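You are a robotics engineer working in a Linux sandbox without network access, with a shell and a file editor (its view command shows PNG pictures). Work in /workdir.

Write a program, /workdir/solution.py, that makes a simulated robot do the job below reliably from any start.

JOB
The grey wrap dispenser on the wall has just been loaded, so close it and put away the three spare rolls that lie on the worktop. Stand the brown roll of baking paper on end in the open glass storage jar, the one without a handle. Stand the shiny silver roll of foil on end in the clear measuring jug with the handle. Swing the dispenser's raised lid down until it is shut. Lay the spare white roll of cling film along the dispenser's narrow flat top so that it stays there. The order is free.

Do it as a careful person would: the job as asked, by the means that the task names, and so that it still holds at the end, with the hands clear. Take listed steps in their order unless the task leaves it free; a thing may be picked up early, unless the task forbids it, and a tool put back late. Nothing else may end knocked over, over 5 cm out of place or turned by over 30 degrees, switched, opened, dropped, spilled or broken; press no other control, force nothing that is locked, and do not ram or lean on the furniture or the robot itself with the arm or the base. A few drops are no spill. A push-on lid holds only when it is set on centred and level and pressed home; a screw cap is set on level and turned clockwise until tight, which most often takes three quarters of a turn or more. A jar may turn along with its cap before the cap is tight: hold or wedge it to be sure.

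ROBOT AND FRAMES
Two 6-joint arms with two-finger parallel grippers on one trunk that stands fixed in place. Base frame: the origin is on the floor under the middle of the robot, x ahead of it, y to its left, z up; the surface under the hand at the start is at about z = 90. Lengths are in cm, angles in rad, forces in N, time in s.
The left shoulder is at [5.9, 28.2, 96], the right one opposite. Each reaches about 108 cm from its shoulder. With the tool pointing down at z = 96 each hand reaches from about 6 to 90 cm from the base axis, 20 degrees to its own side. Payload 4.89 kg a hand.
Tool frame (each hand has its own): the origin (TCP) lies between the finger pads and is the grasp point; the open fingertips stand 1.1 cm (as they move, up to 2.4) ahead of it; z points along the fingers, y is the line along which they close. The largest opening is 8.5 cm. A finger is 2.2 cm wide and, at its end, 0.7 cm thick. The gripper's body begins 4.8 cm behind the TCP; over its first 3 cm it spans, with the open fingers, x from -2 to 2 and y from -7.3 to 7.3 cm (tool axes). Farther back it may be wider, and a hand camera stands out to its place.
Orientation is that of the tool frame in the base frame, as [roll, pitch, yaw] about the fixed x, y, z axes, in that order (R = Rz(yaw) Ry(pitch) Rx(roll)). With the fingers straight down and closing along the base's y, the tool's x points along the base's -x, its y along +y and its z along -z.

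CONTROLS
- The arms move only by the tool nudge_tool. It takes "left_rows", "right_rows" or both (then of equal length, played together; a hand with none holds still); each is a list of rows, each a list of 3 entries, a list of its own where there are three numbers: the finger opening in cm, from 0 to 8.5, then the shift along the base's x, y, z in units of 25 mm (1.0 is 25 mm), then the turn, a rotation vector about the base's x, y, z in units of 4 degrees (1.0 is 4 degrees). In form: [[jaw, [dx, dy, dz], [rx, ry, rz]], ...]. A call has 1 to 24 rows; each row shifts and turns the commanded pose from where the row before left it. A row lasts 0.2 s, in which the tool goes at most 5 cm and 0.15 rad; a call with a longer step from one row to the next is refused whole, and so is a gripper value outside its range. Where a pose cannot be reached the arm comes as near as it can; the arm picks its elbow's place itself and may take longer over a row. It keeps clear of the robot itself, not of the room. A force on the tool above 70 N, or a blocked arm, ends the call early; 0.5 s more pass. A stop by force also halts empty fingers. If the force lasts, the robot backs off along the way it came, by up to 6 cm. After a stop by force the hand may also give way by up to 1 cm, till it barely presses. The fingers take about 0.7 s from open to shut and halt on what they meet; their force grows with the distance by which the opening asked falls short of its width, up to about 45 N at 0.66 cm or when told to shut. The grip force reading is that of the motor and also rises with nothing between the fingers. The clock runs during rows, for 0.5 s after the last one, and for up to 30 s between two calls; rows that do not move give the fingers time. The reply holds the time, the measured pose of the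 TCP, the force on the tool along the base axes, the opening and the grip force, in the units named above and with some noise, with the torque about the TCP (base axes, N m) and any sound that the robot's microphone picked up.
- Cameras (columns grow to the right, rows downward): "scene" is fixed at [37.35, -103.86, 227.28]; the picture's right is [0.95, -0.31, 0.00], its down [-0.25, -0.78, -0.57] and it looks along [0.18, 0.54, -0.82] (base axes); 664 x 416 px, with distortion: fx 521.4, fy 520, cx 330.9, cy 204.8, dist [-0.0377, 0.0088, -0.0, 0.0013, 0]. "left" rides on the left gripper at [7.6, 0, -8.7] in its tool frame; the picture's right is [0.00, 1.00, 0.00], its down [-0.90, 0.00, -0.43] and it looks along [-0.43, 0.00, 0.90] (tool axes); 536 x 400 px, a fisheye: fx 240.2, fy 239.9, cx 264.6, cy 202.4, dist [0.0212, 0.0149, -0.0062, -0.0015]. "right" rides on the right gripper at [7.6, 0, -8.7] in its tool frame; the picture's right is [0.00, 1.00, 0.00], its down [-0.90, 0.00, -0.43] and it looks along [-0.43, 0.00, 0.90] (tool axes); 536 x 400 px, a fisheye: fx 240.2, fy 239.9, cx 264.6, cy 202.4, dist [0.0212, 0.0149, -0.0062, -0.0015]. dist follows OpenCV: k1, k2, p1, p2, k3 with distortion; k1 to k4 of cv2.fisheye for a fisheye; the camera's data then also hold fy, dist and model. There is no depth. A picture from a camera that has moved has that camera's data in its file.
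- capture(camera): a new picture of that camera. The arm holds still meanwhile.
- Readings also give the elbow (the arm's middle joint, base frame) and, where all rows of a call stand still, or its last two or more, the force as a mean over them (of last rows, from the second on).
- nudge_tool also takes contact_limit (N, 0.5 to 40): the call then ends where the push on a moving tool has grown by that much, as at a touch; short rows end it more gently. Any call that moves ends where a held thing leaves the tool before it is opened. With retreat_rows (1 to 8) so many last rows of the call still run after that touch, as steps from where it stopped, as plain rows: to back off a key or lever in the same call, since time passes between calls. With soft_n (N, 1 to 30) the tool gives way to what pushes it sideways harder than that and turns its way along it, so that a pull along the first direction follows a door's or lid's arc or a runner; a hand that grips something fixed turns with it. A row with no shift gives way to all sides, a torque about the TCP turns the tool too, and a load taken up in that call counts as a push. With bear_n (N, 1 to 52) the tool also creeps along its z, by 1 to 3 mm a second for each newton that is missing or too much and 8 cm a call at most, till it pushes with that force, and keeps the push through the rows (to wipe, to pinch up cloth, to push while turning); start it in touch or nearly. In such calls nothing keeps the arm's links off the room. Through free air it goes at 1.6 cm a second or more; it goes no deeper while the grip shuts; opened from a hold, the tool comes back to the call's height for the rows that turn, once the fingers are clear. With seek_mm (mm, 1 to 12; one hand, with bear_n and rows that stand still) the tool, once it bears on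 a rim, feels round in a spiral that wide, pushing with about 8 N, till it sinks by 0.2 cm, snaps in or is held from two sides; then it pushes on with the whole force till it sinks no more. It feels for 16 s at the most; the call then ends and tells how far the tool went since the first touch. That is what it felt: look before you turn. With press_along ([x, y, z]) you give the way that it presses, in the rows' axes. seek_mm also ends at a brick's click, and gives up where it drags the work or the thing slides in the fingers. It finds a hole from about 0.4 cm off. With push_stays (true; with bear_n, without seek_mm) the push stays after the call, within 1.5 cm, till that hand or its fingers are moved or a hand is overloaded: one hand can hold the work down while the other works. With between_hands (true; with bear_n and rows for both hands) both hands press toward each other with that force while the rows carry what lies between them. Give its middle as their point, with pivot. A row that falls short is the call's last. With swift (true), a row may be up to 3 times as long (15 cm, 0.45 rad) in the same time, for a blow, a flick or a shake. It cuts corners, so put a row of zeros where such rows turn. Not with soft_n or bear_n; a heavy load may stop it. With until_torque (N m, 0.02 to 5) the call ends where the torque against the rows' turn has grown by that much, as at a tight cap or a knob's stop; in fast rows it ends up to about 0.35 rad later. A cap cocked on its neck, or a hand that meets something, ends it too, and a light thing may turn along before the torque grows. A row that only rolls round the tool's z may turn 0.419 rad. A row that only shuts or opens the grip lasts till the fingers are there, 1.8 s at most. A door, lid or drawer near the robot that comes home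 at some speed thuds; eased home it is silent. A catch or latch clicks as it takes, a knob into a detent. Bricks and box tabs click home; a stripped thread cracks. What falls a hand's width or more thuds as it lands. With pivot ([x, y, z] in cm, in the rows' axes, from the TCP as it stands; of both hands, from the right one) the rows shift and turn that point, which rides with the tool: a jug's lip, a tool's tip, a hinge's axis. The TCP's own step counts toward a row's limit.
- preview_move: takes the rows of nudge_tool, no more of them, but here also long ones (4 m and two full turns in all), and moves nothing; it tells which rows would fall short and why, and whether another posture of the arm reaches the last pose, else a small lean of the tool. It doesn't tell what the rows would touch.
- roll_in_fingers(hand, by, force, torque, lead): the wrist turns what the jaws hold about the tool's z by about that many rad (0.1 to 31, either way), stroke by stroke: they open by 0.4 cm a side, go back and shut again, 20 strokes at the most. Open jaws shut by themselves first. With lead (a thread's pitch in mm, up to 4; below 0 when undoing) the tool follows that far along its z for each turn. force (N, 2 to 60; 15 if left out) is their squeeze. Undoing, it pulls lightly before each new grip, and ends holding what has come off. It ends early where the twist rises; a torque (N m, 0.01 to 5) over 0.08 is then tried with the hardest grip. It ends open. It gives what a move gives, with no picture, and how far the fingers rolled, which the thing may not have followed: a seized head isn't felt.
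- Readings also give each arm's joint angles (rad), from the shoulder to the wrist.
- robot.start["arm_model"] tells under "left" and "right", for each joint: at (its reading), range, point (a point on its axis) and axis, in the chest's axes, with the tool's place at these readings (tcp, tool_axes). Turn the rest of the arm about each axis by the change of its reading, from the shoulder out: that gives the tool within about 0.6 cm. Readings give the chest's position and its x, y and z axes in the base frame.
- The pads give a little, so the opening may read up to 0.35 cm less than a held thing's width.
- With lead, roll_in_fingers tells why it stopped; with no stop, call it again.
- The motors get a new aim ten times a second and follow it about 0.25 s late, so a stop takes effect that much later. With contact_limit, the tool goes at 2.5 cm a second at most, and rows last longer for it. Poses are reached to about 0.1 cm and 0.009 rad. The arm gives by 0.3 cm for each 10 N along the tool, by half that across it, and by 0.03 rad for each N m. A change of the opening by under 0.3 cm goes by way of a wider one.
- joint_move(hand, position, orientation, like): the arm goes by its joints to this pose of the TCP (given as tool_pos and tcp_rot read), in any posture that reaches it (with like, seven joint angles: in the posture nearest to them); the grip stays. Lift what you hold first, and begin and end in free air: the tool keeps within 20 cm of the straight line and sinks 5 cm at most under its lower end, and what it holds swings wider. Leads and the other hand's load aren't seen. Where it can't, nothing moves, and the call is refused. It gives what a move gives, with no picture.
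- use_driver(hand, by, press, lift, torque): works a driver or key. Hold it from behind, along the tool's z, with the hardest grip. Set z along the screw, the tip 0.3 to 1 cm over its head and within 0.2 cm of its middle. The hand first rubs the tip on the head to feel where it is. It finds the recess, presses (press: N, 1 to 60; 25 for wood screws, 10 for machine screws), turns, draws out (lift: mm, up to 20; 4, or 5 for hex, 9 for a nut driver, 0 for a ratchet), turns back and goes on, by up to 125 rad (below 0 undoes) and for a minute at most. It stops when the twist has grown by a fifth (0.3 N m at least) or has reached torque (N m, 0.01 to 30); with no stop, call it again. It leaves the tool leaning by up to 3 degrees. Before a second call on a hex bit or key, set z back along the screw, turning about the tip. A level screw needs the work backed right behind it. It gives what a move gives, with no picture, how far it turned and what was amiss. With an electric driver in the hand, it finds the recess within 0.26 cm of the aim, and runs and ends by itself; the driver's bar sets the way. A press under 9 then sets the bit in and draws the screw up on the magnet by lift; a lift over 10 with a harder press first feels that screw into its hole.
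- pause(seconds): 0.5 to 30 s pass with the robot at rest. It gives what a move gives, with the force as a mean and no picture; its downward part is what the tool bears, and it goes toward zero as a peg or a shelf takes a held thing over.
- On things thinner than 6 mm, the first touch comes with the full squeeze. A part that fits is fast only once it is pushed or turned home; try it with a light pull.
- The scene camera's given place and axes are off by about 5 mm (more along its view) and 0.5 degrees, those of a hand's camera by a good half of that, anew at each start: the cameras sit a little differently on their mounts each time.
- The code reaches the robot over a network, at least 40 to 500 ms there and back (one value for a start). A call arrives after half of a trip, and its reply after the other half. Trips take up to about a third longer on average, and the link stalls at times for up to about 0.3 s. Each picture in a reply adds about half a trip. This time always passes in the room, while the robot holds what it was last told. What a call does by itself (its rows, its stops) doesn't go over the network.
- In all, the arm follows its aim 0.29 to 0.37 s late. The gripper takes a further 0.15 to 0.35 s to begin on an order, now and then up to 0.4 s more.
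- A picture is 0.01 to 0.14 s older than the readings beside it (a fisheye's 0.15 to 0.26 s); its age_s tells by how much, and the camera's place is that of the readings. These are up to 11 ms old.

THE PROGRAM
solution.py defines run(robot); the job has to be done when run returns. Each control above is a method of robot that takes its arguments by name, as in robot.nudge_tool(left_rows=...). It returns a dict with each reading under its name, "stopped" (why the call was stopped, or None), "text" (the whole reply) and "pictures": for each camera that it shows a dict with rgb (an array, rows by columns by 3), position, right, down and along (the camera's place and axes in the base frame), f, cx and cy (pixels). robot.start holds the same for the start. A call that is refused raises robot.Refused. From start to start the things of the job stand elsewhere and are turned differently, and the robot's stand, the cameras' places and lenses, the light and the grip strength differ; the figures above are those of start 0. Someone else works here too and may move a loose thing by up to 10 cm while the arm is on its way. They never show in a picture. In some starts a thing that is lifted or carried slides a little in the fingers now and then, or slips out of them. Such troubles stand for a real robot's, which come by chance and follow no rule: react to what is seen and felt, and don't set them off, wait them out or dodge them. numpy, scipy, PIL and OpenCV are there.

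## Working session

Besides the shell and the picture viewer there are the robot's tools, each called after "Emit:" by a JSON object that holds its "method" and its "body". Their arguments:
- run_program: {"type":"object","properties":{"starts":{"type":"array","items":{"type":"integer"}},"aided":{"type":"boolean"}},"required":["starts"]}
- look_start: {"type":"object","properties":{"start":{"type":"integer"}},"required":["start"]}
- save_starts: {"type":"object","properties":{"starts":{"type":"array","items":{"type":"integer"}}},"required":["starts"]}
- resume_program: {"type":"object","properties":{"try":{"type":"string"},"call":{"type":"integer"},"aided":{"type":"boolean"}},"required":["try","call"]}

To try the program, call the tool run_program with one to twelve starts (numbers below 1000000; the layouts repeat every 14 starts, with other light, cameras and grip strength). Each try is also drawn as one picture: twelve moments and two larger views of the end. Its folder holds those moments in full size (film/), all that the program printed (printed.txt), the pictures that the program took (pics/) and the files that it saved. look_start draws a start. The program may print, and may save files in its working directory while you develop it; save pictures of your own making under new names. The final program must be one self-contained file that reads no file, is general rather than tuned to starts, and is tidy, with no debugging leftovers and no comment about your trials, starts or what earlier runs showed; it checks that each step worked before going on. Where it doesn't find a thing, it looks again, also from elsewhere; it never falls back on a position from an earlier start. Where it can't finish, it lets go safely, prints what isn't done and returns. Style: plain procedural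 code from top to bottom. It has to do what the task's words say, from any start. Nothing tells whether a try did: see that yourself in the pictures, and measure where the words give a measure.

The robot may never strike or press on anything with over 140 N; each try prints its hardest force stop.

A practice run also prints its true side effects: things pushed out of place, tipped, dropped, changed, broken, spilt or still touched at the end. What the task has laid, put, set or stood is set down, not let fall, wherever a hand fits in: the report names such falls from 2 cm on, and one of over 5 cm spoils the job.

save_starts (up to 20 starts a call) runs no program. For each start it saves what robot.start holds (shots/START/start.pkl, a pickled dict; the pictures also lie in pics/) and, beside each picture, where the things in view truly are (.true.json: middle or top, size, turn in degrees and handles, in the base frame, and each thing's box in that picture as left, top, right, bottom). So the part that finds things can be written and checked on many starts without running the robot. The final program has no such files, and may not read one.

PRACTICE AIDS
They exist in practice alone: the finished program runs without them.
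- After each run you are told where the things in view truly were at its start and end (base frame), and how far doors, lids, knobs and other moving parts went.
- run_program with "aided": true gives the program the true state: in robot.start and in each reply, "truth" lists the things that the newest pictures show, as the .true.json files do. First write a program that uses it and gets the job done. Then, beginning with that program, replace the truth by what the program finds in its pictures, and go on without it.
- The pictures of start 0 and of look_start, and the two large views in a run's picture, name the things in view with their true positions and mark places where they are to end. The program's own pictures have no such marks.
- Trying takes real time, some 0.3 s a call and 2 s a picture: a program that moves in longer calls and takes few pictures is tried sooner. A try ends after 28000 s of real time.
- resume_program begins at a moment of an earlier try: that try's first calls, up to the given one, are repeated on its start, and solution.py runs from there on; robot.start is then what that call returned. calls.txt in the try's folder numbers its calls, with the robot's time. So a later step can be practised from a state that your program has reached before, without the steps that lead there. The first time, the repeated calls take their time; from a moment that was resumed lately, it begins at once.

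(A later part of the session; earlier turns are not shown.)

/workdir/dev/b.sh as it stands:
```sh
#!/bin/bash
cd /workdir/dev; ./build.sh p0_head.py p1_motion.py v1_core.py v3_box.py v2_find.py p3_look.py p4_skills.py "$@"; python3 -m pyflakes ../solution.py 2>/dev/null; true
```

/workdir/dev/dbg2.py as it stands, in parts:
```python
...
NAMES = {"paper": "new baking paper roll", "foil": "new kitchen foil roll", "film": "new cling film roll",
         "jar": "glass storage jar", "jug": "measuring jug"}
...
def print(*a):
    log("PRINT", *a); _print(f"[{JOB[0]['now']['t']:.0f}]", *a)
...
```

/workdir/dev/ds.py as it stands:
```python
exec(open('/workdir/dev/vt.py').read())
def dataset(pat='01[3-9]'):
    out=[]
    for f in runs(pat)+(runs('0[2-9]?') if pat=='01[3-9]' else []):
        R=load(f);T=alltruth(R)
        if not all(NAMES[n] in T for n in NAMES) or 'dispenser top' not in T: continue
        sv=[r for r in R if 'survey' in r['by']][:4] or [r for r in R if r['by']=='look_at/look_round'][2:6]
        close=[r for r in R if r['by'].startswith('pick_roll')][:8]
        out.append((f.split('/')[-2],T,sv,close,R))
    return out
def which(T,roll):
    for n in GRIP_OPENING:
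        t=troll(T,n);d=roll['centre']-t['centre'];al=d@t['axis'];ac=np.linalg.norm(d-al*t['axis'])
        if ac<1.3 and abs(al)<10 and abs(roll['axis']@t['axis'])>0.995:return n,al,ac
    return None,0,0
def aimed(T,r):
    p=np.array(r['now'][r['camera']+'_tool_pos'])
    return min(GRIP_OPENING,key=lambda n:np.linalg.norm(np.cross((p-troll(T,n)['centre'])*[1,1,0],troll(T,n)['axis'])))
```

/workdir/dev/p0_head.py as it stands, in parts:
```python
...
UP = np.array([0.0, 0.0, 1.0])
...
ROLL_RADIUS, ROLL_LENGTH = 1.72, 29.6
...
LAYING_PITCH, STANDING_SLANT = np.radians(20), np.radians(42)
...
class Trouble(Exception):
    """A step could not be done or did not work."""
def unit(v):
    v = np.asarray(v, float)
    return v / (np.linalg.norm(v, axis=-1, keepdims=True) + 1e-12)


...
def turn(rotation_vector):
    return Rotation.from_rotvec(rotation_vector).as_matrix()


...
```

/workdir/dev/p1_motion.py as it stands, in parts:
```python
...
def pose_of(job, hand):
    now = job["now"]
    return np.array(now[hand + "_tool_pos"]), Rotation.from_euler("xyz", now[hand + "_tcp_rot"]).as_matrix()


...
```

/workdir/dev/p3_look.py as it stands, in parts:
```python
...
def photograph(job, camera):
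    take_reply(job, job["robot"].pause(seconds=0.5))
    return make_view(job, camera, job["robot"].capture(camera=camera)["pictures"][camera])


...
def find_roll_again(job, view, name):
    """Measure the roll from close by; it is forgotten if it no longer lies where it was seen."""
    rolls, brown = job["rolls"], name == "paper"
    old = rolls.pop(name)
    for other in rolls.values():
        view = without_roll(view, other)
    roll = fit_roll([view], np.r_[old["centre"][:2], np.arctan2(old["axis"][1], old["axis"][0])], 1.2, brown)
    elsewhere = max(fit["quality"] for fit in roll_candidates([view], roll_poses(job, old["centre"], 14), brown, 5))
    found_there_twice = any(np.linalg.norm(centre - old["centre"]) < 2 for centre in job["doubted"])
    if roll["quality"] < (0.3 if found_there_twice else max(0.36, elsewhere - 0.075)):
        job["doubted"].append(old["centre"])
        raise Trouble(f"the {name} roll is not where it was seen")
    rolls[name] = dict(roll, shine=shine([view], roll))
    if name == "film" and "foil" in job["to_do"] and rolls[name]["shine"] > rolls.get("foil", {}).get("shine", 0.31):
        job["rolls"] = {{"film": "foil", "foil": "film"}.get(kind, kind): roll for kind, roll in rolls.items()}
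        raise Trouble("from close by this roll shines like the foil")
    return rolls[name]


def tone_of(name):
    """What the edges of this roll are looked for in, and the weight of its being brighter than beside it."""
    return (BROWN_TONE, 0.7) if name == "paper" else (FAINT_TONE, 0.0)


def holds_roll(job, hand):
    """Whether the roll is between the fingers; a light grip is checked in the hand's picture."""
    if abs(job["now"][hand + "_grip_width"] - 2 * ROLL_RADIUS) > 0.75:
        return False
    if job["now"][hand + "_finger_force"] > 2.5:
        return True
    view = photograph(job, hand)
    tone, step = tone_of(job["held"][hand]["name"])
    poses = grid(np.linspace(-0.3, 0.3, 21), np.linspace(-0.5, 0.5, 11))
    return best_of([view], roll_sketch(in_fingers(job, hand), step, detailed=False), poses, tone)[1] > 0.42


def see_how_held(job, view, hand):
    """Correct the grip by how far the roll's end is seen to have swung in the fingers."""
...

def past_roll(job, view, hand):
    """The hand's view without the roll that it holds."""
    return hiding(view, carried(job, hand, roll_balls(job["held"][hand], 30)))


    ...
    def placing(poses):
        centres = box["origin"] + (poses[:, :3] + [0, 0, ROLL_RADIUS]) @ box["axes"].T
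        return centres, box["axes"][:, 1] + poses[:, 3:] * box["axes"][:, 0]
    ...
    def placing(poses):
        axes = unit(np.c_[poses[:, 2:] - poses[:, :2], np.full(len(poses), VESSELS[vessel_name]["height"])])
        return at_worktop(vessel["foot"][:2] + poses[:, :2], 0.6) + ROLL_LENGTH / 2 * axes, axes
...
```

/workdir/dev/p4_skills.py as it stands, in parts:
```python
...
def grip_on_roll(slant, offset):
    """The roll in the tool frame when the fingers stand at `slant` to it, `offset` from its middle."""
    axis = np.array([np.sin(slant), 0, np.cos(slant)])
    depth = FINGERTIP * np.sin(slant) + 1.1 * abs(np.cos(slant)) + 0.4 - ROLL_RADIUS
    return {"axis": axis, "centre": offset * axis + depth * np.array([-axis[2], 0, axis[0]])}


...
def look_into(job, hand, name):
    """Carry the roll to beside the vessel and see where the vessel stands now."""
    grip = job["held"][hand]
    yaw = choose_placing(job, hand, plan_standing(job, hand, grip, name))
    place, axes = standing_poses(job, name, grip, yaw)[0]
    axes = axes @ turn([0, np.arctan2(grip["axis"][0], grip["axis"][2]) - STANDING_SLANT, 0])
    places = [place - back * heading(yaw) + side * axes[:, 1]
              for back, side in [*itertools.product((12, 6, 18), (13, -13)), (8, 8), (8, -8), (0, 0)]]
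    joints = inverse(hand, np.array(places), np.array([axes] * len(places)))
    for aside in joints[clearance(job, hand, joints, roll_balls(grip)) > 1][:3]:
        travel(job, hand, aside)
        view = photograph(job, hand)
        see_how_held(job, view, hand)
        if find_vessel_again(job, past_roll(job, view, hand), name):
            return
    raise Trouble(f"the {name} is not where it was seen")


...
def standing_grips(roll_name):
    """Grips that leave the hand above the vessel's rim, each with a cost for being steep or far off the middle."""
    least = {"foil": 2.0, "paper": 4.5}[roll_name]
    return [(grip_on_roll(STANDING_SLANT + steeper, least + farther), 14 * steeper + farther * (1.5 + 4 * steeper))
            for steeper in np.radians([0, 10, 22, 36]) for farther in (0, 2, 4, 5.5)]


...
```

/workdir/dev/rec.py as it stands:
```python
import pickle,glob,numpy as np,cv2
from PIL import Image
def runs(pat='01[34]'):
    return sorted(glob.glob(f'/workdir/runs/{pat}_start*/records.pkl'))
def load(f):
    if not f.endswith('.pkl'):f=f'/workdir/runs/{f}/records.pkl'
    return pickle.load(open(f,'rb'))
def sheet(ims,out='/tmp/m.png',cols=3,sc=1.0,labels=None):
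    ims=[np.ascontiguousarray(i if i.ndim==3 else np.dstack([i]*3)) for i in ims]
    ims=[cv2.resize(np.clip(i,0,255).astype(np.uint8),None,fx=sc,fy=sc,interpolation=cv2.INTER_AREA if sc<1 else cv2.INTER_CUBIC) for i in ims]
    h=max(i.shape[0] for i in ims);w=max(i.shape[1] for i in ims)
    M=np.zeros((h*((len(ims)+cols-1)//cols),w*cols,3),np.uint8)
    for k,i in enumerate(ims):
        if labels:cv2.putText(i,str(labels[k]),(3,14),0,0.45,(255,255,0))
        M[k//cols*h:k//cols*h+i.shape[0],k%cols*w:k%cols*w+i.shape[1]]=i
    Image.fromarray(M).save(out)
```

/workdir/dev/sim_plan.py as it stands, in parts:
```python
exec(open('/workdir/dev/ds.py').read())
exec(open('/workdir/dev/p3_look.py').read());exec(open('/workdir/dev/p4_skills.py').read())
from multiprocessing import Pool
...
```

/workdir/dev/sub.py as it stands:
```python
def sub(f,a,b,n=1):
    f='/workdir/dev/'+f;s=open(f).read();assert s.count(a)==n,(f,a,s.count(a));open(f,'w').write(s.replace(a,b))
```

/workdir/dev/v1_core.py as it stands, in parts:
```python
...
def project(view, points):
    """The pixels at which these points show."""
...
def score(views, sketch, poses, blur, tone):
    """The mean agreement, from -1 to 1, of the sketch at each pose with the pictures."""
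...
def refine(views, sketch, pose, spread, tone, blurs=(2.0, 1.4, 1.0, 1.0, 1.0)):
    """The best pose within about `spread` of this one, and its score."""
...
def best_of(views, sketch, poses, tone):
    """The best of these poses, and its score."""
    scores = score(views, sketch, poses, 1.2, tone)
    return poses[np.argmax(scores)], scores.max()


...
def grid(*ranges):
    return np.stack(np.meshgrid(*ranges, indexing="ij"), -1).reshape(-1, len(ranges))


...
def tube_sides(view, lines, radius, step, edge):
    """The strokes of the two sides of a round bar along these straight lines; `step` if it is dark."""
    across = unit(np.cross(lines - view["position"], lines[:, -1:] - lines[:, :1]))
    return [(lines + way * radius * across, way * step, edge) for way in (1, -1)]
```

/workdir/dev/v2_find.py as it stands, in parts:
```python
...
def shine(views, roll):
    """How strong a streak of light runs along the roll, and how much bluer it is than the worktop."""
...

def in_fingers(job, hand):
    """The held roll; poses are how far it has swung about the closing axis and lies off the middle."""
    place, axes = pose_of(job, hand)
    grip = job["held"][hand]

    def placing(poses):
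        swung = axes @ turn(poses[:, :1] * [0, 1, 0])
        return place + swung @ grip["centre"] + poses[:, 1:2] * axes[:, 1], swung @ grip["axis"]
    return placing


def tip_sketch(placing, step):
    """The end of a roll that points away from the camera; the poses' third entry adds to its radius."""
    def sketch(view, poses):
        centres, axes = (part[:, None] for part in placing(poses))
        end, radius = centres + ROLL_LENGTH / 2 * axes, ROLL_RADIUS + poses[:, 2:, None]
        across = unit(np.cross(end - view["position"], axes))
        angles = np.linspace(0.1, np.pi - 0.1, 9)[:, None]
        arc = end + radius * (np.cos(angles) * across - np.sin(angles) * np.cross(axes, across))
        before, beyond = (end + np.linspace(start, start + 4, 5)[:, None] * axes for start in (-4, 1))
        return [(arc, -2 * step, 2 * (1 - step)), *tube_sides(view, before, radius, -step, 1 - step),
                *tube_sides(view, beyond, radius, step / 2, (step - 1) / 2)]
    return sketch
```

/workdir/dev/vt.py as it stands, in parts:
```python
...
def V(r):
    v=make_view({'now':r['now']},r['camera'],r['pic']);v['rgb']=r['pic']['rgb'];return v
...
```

View /tmp/m.png

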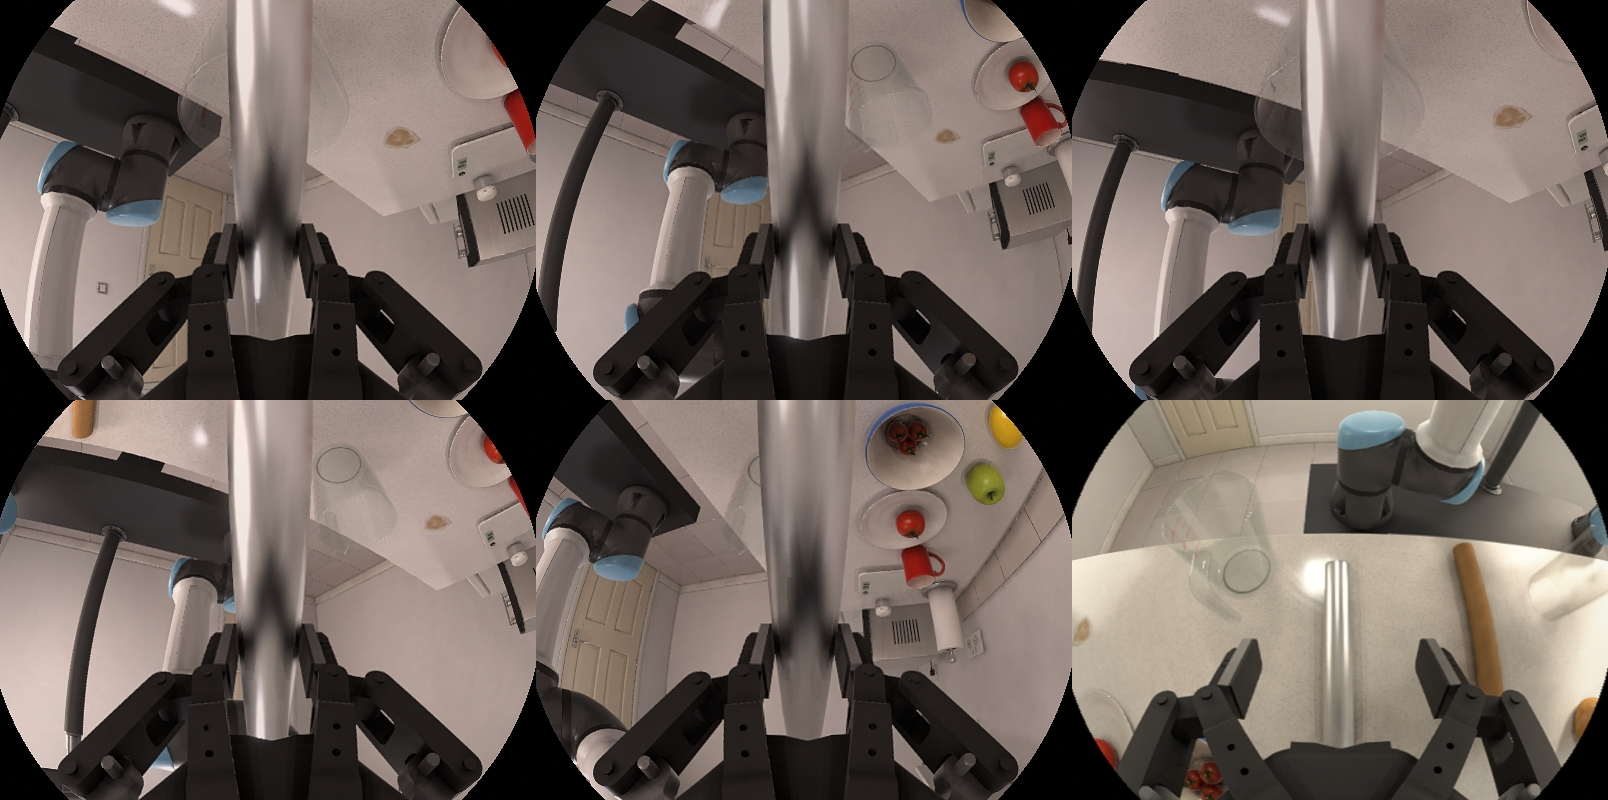

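```bash
cd /workdir/dev; cat > /tmp/a.py <<'E'
exec(open('/workdir/dev/ds.py').read())
exec(open('/workdir/dev/p3_look.py').read())
R=load('019_start119');print([t for t in R[18]['seen'] if 'foil roll' in t['name']])
for f in runs('01[5-9]'):
    R=load(f);o=[]
    for k,r in enumerate(R):
        if r['by'].split('/')[0]=='look_into' and r['held'] and not any(x[0]==r['held'][r['camera']]['name'] for x in o):
            h=r['camera'];g=r['held'][h];t=[t for t in r['seen'] if t['name']==NAMES[g['name']]]
            if not t:continue
            t=t[0];p,A=pose_of({'now':r['now']},h);c=(np.array(t['centre'])-p)@A
            v=V(r);tip=project(v,p+A@(g['centre']+14.8*g['axis']))
            o.append((g['name'],f"sl {np.degrees(np.arctan2(g['axis'][0],g['axis'][2])):.0f} off {g['centre']@g['axis']:.1f} dc {(c-g['centre']).round(1)} tilt {t.get('tilt')} tipy {tip[1]:.0f} f {v['focus'][0]:.0f}"))
    print(f.split('/')[-2][2:],*[' '.join(x) for x in o],sep=' | ')
E
python3 /tmp/a.py
```

```text
[{'name': 'new kitchen foil roll', 'centre': [45.5, -23.3, 124.1], 'size': [3.4, 3.6, 29.6], 'yaw': -136.0, 'tilt': 128, 'foot_top_z': [113.6, 134.5]}]
5_start0 | foil sl 42 off 2.0 dc [-0.3 -0.  -0.2] tilt 180 tipy 65 f 240 | paper sl 42 off 4.5 dc [-0.6 -0.  -0.5] tilt 180 tipy 49 f 240
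5_start8 | foil sl 42 off 2.0 dc [-0.5 -0.  -0.4] tilt 180 tipy 64 f 240 | paper sl 78 off 4.5 dc [-0.6 -0.  -0.1] tilt 36 tipy -75 f 240
6_start1 | foil sl 42 off 2.0 dc [0.1 0.  0.1] tilt 179 tipy 63 f 240 | paper sl 42 off 4.5 dc [ 0.1 -0.   0.3] tilt 180 tipy 48 f 240
6_start10 | foil sl 42 off 2.0 dc [-0.2  0.  -0.2] tilt 179 tipy 63 f 240 | paper sl 42 off 4.5 dc [-0.1  0.  -0.1] tilt 180 tipy 49 f 240
6_start13 | foil sl 42 off 2.0 dc [0.1 0.  0.2] tilt 180 tipy 62 f 240 | paper sl 42 off 4.5 dc [-0.1  0.   0.4] tilt 177 tipy 49 f 240
6_start2 | foil sl 42 off 2.0 dc [-0.3  0.  -0.2] tilt 179 tipy 64 f 240 | paper sl 42 off 4.5 dc [-0.4 -0.  -0.4] tilt 179 tipy 49 f 240
6_start4 | foil sl 42 off 2.0 dc [-0.1  0.  -0.1] tilt 179 tipy 63 f 240 | paper sl 42 off 4.5 dc [-0.5 -0.  -0. ] tilt 174 tipy 49 f 240
6_start6 | foil sl 42 off 2.0 dc [-0.1  0.   0.4] tilt 180 tipy 63 f 240 | paper sl 42 off 4.5 dc [-0.4 -0.   0.2] tilt 174 tipy 49 f 240
6_start7 | foil sl 42 off 2.0 dc [0.2 0.  0.2] tilt 179 tipy 64 f 240 | paper sl 42 off 4.5 dc [ 0.1 -0.   0.2] tilt 180 tipy 49 f 240
6_start9 | foil sl 42 off 2.0 dc [-0.4  0.  -0.3] tilt 179 tipy 63 f 240 | paper sl 42 off 4.5 dc [-0.4  0.1 -0.5] tilt 179 tipy 48 f 240
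8_start118 | paper sl 42 off 4.5 dc [-0.3  0.  -0.4] tilt 179 tipy 49 f 240
8_start119 | paper sl 42 off 4.5 dc [ 0.1 -0.   0.2] tilt 180 tipy 49 f 240
9_start118 | foil sl 42 off 7.5 dc [-0.8 -0.  -0.2] tilt 175 tipy 35 f 240 | paper sl 42 off 4.5 dc [-0.4  0.1 -0.5] tilt 180 tipy 49 f 240
9_start119 | foil sl 42 off 2.0 dc [-1.7  0.1 -0.1] tilt 128 tipy 62 f 240 | paper sl 42 off 4.5 dc [-0.7 -0.  -0.6] tilt 180 tipy 49 f 240
9_start140 | foil sl 42 off 2.0 dc [-0.1  0.   0.2] tilt 180 tipy 62 f 240 | paper sl 42 off 4.5 dc [-0.1  0.  -0. ] tilt 180 tipy 50 f 240
9_start141 | foil sl 42 off 2.0 dc [-0.5 -0.  -0.4] tilt 179 tipy 63 f 240 | paper sl 42 off 4.5 dc [-0.3  0.   0. ] tilt 180 tipy 48 f 240
9_start142 | foil sl 42 off 2.0 dc [-0.1  0.   0.1] tilt 179 tipy 63 f 240 | paper sl 42 off 4.5 dc [-0.4 -0.   0.2] tilt 174 tipy 49 f 240
9_start144 | foil sl 42 off 7.5 dc [-0.5  0.   0.3] tilt 176 tipy 34 f 240 | paper sl 42 off 10.0 dc [-2.3 -0.   1.5] tilt 162 tipy 23 f 240
9_start149 | foil sl 42 off 4.0 dc [3.3 0.  6.1] tilt 55 tipy 51 f 240 | paper sl 42 off 4.5 dc [-0.1 -0.   0.1] tilt 179 tipy 49 f 240
```

```bash
cd /workdir/runs; f(){ awk -v a=$2 -v b=$3 '$1>=a && $1<=b' 019_start$1/log.txt | sed 's/  */ /g; s/stopped in row/stop/; s/the force on the tool changed.*/force/' | cut -c1-130 | grep -v "vessel ju. 13\|handle"; echo; }; f 119 160 211; cd ../dev; cat > /tmp/a.py <<'E'
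exec(open('/workdir/dev/vt.py').read())
A=load('019_start119')
for k in range(13,18):
    r=A[k];print(k,r['by'],r['now']['t'],[(t['name'][-8:],t['centre'],t.get('tilt'),t['yaw']) for t in r['seen'] if t['name'] in(NAMES['foil'],NAMES['jug'])])
sheet([A[i]['pic']['rgb'] for i in (14,15,16)],cols=3)
E
python3 /tmp/a.py
```

```text
164 PIC 12 right look_at/look_at_dispenser
164 best roll_sketch [-1.7 -3. -0. 0. ] 0.55
164 DONE? film True
164 pick right 42.0 2.0
172 PIC 13 right pick_roll/pick_roll
172 rolls | [ 49.9 -18. ] q0.65 s0.47 | [ 49.8 -18. ] q0.64 s0.46 | [ 49.9 -18. ] q0.65 s0.47
172 vessel jug 1.5 [-0.35 0.36] 0.6
179 PIC 14 right pick_roll/pick_roll
179 rolls | foil 1.5 q0.62 s0.57 | foil 1.7 q0.62 s0.57 | foil 1.7 q0.62 s0.57
179 vessel jug 1.5 [-0.28 0.38] 0.61
191 right [ 55.4 -17.9 113.8] w 3.5 F 6.0 [0.1, -1.6, 0.3] 
191 placing 3.93
197 right [ 65.1 -39.4 124.9] w 3.5 F 5.6 [0.3, -0.3, -2.3] 
198 PIC 15 right look_into/look_into
198 slant 42.0
198 vessel jug 1.5 [ 0.15 -0.34] 0.59
198 placing 3.93
201 right [ 47.9 -39.5 124.7] w 3.5 F 5.5 [0.6, 0.6, -1.0] 
203 PIC 16 right lower_into/lower_into
203 slant 42.0
204 right [ 47.8 -39.4 124.7] w 3.5 F 5.8 [0.1, -0.4, -1.5] 
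211 PIC 17 right lower_into/lower_into
211 vessel jug 1.5 [-0.22 -0.32] 0.26

13 pick_roll/pick_roll 172.1 [('oil roll', [55.0, -18.0, 91.7], 90, -178.0), ('ring jug', [45.7, -40.4, 97.2], 0, -151.0)]
14 pick_roll/pick_roll 179.1 [('oil roll', [55.0, -18.0, 91.7], 90, -178.0), ('ring jug', [45.7, -40.4, 97.2], 0, -151.0)]
15 look_into/look_into 198.2 [('oil roll', [63.6, -41.0, 124.1], 128, -136.0), ('ring jug', [45.7, -40.4, 97.2], 0, -151.0)]
16 lower_into/lower_into 202.6 [('oil roll', [46.3, -41.0, 123.9], 128, -136.0), ('ring jug', [45.7, -40.4, 97.2], 0, -151.0)]
17 lower_into/lower_into 210.9 [('oil roll', [46.3, -40.9, 113.4], 128, -136.0), ('ring jug', [45.7, -40.4, 97.2], 0, -151.0)]
```

View /tmp/m.png

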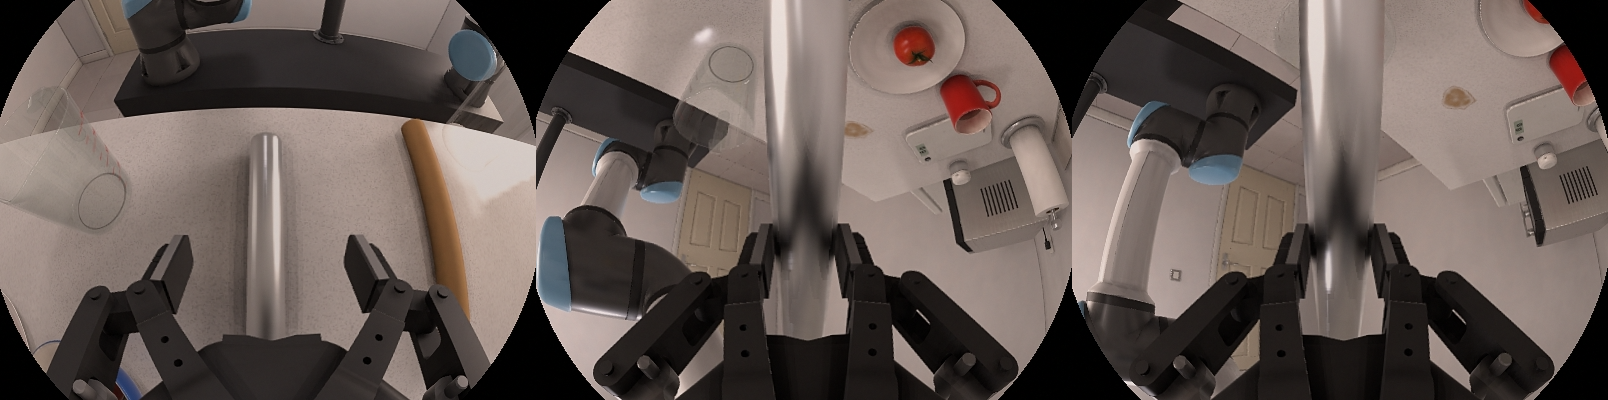

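```bash
cd /workdir/dev; cat > /tmp/a.py <<'E'
exec(open('/workdir/dev/ds.py').read())
exec(open('/workdir/dev/p3_look.py').read())
from multiprocessing import Pool
def sl(a):return np.degrees(np.arctan2(a[0],a[2]))
C=[]
for f in runs('01[5-9]'):
    R=load(f);n=f.split('/')[-2][2:];cnt={}
    for k,r in enumerate(R):
        if r['by'].split('/')[0] in('look_into','lower_into') and r['held'] and r['now'][r['camera']+'_tool_pos'][2]>121:
            h=r['camera'];g=r['held'][h];t=[t for t in r['seen'] if t['name']==NAMES[g['name']]]
            cnt[g['name']]=cnt.get(g['name'],0)+1
            if not t or cnt[g['name']]>2:continue
            p,A=pose_of({'now':r['now']},h);down=sl(-UP@A);phi=min(t[0]['tilt'],180-t[0]['tilt'])
            if cnt[g['name']]==1:g0=dict(g)
            c=[down+phi,down-phi];tr=min(c,key=lambda s:abs(s-sl(g0['axis'])+3))
            if n=='9_start119' and g['name']=='foil':tr=max(c)
            C.append((n,k,r,g0,tr))
def held_sketch(placing,step,w):
    def sketch(view,poses):
        centres,axes=(part[:,None] for part in placing(poses))
        radius=ROLL_RADIUS+poses[:,2:3,None]
        end=centres+ROLL_LENGTH/2*axes
        across=unit(np.cross(end-view['position'],axes))
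        angles=np.linspace(0.1,np.pi-0.1,9)[:,None]
        arc=end+radius*(np.cos(angles)*across-np.sin(angles)*np.cross(axes,across))
        before,beyond=end+np.linspace(-20,0,21)[:,None]*axes,end+np.linspace(1,5,5)[:,None]*axes
        return [(arc,-w*step,w*(1-step)),*tube_sides(view,before,radius,-step,1-step),*tube_sides(view,beyond,radius,step/2*w/2,(step-1)/2*w/2)]
    return sketch
def one(c):
    n,k,r,g,tr=c;h=r['camera'];job={'now':r['now'],'held':{h:dict(g)}};v=V(r);tone,step=tone_of(g['name']);s0=sl(g['axis'])
    poses=grid(np.radians(np.arange(10,115,1.0)-s0),np.linspace(-0.45,0.45,7),np.linspace(-0.2,0.2,5))
    o=[]
    for w in(0.001,2,4):
        sc=score([v],held_sketch(in_fingers(job,h),step,w),poses,1.2,tone);b=np.argmax(sc);o+=[s0+np.degrees(poses[b,0])-tr,sc[b]]
    see_how_held(job,v,h)
    return (n,k,g['name'],round(tr),*np.round(o,2),round(sl(job['held'][h]['axis'])-tr))
with Pool(2) as p:res=p.map(one,C)
a=np.array([r[4:] for r in res]);print(len(a),'rms',np.sqrt((a**2).mean(0)).round(2),'min',a.min(0).round(2))
for r in res:
    if max(abs(r[6]),abs(r[8]),abs(r[10]))>4.5 or r[3]>50 or r[3]<33:print(*r)
E
time python3 /tmp/a.py
```

```text
72 rms [ 5.57  0.62  4.13  0.63  4.11  0.64 10.97] min [-21.     0.24 -13.94   0.26 -13.94   0.27 -52.  ]
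5_start8 22 paper 78 0.0 0.71 0.0 0.71 0.0 0.71 0
5_start8 23 paper 78 -0.04 0.7 -0.04 0.7 -0.04 0.7 0
9_start118 15 foil 37 -6.83 0.54 1.17 0.52 1.17 0.54 5
9_start118 16 foil 37 1.0 0.59 1.0 0.53 1.0 0.49 5
9_start119 15 foil 94 -13.88 0.64 -13.88 0.64 -13.88 0.64 -52
9_start119 16 foil 94 -13.94 0.6 -13.94 0.6 -13.94 0.6 -52
9_start144 30 paper 24 1.12 0.62 1.12 0.65 1.12 0.67 1
9_start144 31 paper 26 0.31 0.6 -0.69 0.63 -0.69 0.65 0
9_start149 22 foil -13 23.17 0.24 26.17 0.26 26.17 0.27 55
real	0m15.631s
user	0m22.607s
sys	0m2.551s
```

```bash
cd /workdir/dev; python3 - <<'E'
s=open('/tmp/a.py').read()
s=s[:s.index('def one(c)')]+'''
def in_fingers(job, hand):
    place, axes = pose_of(job, hand)
    grip = job["held"][hand]
    def placing(poses):
        swung = axes @ turn(poses[:, :1] * [0, 1, 0])
        return place + swung @ grip["centre"] + poses[:, [3, 1, 4]] @ axes.T, swung @ grip["axis"]
    return placing
def one(c):
    n,k,r,g,tr=c;h=r['camera'];job={'now':r['now'],'held':{h:dict(g)}};v=V(r);tone,step=tone_of(g['name']);s0=sl(g['axis'])
    p,A=pose_of(job,h);t=[t for t in r['seen'] if t['name']==NAMES[g['name']]][0]
    ax=A@[np.sin(np.radians(tr)),0,np.cos(np.radians(tr))];tip=np.array(t['centre'])+14.8*ax;perp=np.cross(A[:,1],ax)
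    poses=grid(np.radians(np.arange(10,115,1.0)-s0),np.linspace(-0.45,0.45,7),np.linspace(-0.2,0.2,5),[0],[0])
    pl=in_fingers(job,h);sk=held_sketch(pl,step,2);o=[]
    b,q=best_of([v],sk,poses,tone)
    def err(b):
        c,a=pl(b[None]);e=c[0]+14.8*a[0]-tip;return [e@perp,e@ax,s0+np.degrees(b[0])-tr]
    o+=err(b)+[q]
    b2,q=refine([v],sk,b,np.array([0.12,0.15,0.08,1.0,1.0]),tone,(1.4,1.2,1.0,1.0,1.0,1.0));o+=err(b2)+[q]
    return (n,k,g['name'],round(tr),*np.round(o,2))
with Pool(2) as p:res=p.map(one,C)
a=np.array([r[4:] for r in res if 30<r[3]<80]);print(len(a),'rms',np.sqrt((a**2).mean(0)).round(2),'min',a.min(0).round(2),'max',a.max(0).round(2))
for r in res:
    if r[3]>50 or r[3]<33:print(*r)
'''
open('/tmp/b.py','w').write(s)
E
python3 /tmp/b.py
```

```text
67 rms [0.45 0.45 1.53 0.63 0.56 0.6  2.23 0.65] min [-1.02 -0.35 -3.6   0.44 -0.97 -1.54 -3.02  0.5 ] max [1.27 1.76 4.29 0.71 1.32 1.77 5.43 0.72]
5_start8 22 paper 78 0.06 0.62 0.0 0.71 0.13 0.89 -0.13 0.71
5_start8 23 paper 78 0.05 0.59 -0.04 0.7 0.08 0.76 0.11 0.7
9_start119 15 foil 94 -2.99 2.52 -13.88 0.64 -2.54 2.55 -11.38 0.65
9_start119 16 foil 94 -3.03 2.48 -13.94 0.6 -2.54 2.63 -12.38 0.6
9_start144 30 paper 24 0.05 -0.27 1.12 0.65 0.54 -1.56 2.69 0.66
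9_start144 31 paper 26 -0.37 -0.31 -0.69 0.63 0.24 -1.69 0.53 0.64
9_start149 22 foil -13 0.06 -5.78 26.17 0.26 -2.64 -6.17 19.83 0.31
```

```bash
cd /workdir/dev; python3 - <<'E'
from sub import sub
s=open('v2_find.py').read()
s=s[:s.index('def in_fingers(job, hand)')]+'''def in_fingers(job, hand, step):
    """Sides and far end of the held roll.

    Poses are how far it has swung about the closing axis, lies off the middle and is thicker than thought."""
    place, axes = pose_of(job, hand)
    grip = job["held"][hand]

    def sketch(view, poses):
        swung = axes @ turn(poses[:, :1] * [0, 1, 0])
        axis, radius = (swung @ grip["axis"])[:, None], ROLL_RADIUS + poses[:, 2:, None]
        end = (place + swung @ grip["centre"] + poses[:, 1:2] * axes[:, 1])[:, None] + ROLL_LENGTH / 2 * axis
        across = unit(np.cross(end - view["position"], axis))
        angles = np.linspace(0.1, np.pi - 0.1, 9)[:, None]
        arc = end + radius * (np.cos(angles) * across - np.sin(angles) * np.cross(axis, across))
        before, beyond = (end + np.arange(*span)[:, None] * axis for span in ((-20, 1), (1, 6)))
        return [(arc, -2 * step, 2 * (1 - step)), *tube_sides(view, before, radius, -step, 1 - step),
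                *tube_sides(view, beyond, radius, step / 2, (step - 1) / 2)]
    return sketch
'''
open('v2_find.py','w').write(s)
s=open('p3_look.py').read()
a=s.index('def holds_roll(job');b=s.index('def past_roll(job')
s=s[:a]+'''def slant_of(grip):
    return np.arctan2(grip["axis"][0], grip["axis"][2])


def swing_in_fingers(job, view, hand):
    """How far the held roll is seen to have swung in the fingers, or None if it is not seen there."""
    grip = job["held"][hand]
    tone, step = tone_of(grip["name"])
    poses = grid(np.radians(np.arange(10, 115)) - slant_of(grip), np.linspace(-0.45, 0.45, 7), np.linspace(-0.2, 0.2, 5))
    pose, quality = best_of([view], in_fingers(job, hand, step), poses, tone)
    return pose[0] if quality > 0.36 else None


def holds_roll(job, hand):
    """Whether the roll is between the fingers; a light grip is checked in the hand's picture."""
    if abs(job["now"][hand + "_grip_width"] - 2 * ROLL_RADIUS) > 0.75:
        return False
    return job["now"][hand + "_finger_force"] > 2.5 or swing_in_fingers(job, photograph(job, hand), hand) is not None


def see_how_held(job, view, hand):
    grip = job["held"][hand]
    swing = swing_in_fingers(job, view, hand)
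    if swing is None:
        raise Trouble(f"the {grip['name']} roll hangs badly in the fingers")
    grip.update(centre=turn([0, swing, 0]) @ grip["centre"], axis=turn([0, swing, 0]) @ grip["axis"])


'''+s[b:]
open('p3_look.py','w').write(s)
sub('p3_look.py','''    rolls[name] = dict(roll, shine=shine([view], roll))
''','''    roll["centre"] -= (roll["centre"] - old["centre"]) @ roll["axis"] * roll["axis"]
    rolls[name] = dict(roll, shine=shine([view], roll))
''')
sub('p3_look.py','"""Measure the roll from close by; it is forgotten','"""Measure the roll\'s line from close by; it is forgotten')
sub('p4_skills.py','np.arctan2(grip["axis"][0], grip["axis"][2]) - STANDING_SLANT','slant_of(grip) - STANDING_SLANT')
sub('p4_skills.py','''    least = {"foil": 2.0, "paper": 4.5}[roll_name]
    return [(grip_on_roll(STANDING_SLANT + steeper, least + farther), 14 * steeper + farther * (1.5 + 4 * steeper))
            for steeper in np.radians([0, 10, 22, 36]) for farther in (0, 2, 4, 5.5)]
''','''    offsets = {"foil": (3.8, 5.5, 7.5), "paper": (4.5, 6.5, 8.3, 10)}[roll_name]
    return [(grip_on_roll(STANDING_SLANT + steeper, offset), 1.5 * offset + steeper * 4 * offset)
            for steeper in np.radians([0, 10, 22, 36]) for offset in offsets]
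''')
E
cat > /tmp/a.py <<'E'
exec(open('/workdir/dev/ds.py').read())
exec(open('/workdir/dev/p3_look.py').read())
from multiprocessing import Pool
C=[]
for f in runs('01[5-9]'):
    R=load(f)
    for k,r in enumerate(R):
        b=r['by'].split('/')[0]
        if b=='holds_roll':C.append((f[-25:-12],k,'H',r))
        elif b=='look_at' and 'stands' in r['by'] and k%2==0 or b=='pick_roll' and k%2==0:C.append((f[-25:-12],k,'N',r))
def one(c):
    n,k,kind,r=c;h=r['camera'];o=[]
    now=dict(r['now']);v=V(r)
    for name in([r['held'][h]['name']] if kind=='H' else ['foil']):
        g=r['held'].get(h) or dict(grip_on_roll(0.73,3.8),name=name);job={'now':now,'held':{h:g}};tone,step=tone_of(name)
        poses = grid(np.radians(np.arange(10, 115)) - slant_of(g), np.linspace(-0.45, 0.45, 7), np.linspace(-0.2, 0.2, 5))
        o.append(round(float(best_of([v],in_fingers(job,h,step),poses,tone)[1]),2))
    return n,k,kind,r['by'][:9],name,r['now'][h+'_grip_width'],r['now'][h+'_finger_force'],o[0]
exec(open('/workdir/dev/p4_skills.py').read())
with Pool(2) as p:res=p.map(one,C)
for r in res:
    if r[2]=='H':print(*r)
print(sorted([(r[-1],r[3]) for r in res if r[2]=='N'])[-6:])
E
python3 /tmp/a.py
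```

```text
/019_start141 12 H holds_rol film 2.7 0.1 0.61
/019_start141 13 H holds_rol film 2.7 0.2 0.59
/019_start141 33 H holds_rol paper 3.16 0.0 0.62
/019_start141 34 H holds_rol paper 3.16 0.1 0.08
/019_start142 15 H holds_rol foil 3.31 0.0 0.21
/019_start144 12 H holds_rol film 2.75 0.0 0.2
/019_start149 23 H holds_rol foil 3.32 0.0 0.19
[(0.56, 'pick_roll'), (0.56, 'pick_roll'), (0.58, 'pick_roll'), (0.58, 'pick_roll'), (0.59, 'pick_roll'), (0.6, 'pick_roll')]
```

```bash
cd /workdir/dev; ls; cat b.sh; wc -l p0_head.py p1_motion.py v1_core.py v3_box.py v2_find.py p3_look.py p4_skills.py
```

```text
b.sh
base.py
build.sh
cam.py
dbg.py
dbg2.py
dbg3.py
ds.py
e1.py
e2.py
e3.py
e4.py
e5.py
ev_all.py
f1.py
fake.py
good_v1.py
k0.py
k1.py
k2.py
kin.py
lg.py
mk.sh
mont.py
old_p3.py
old_p4.py
p0_head.py
p1_motion.py
p2_truth.py
p3_look.py
p4_skills.py
rec.py
sim_plan.py
sub.py
t1.py
v1_core.py
v2_find.py
v3_box.py
vt.py
#!/bin/bash
cd /workdir/dev; ./build.sh p0_head.py p1_motion.py v1_core.py v3_box.py v2_find.py p3_look.py p4_skills.py "$@"; python3 -m pyflakes ../solution.py 2>/dev/null; true
   75 p0_head.py
  287 p1_motion.py
  170 v1_core.py
   70 v3_box.py
  169 v2_find.py
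  229 p3_look.py
  359 p4_skills.py
 1359 total
```

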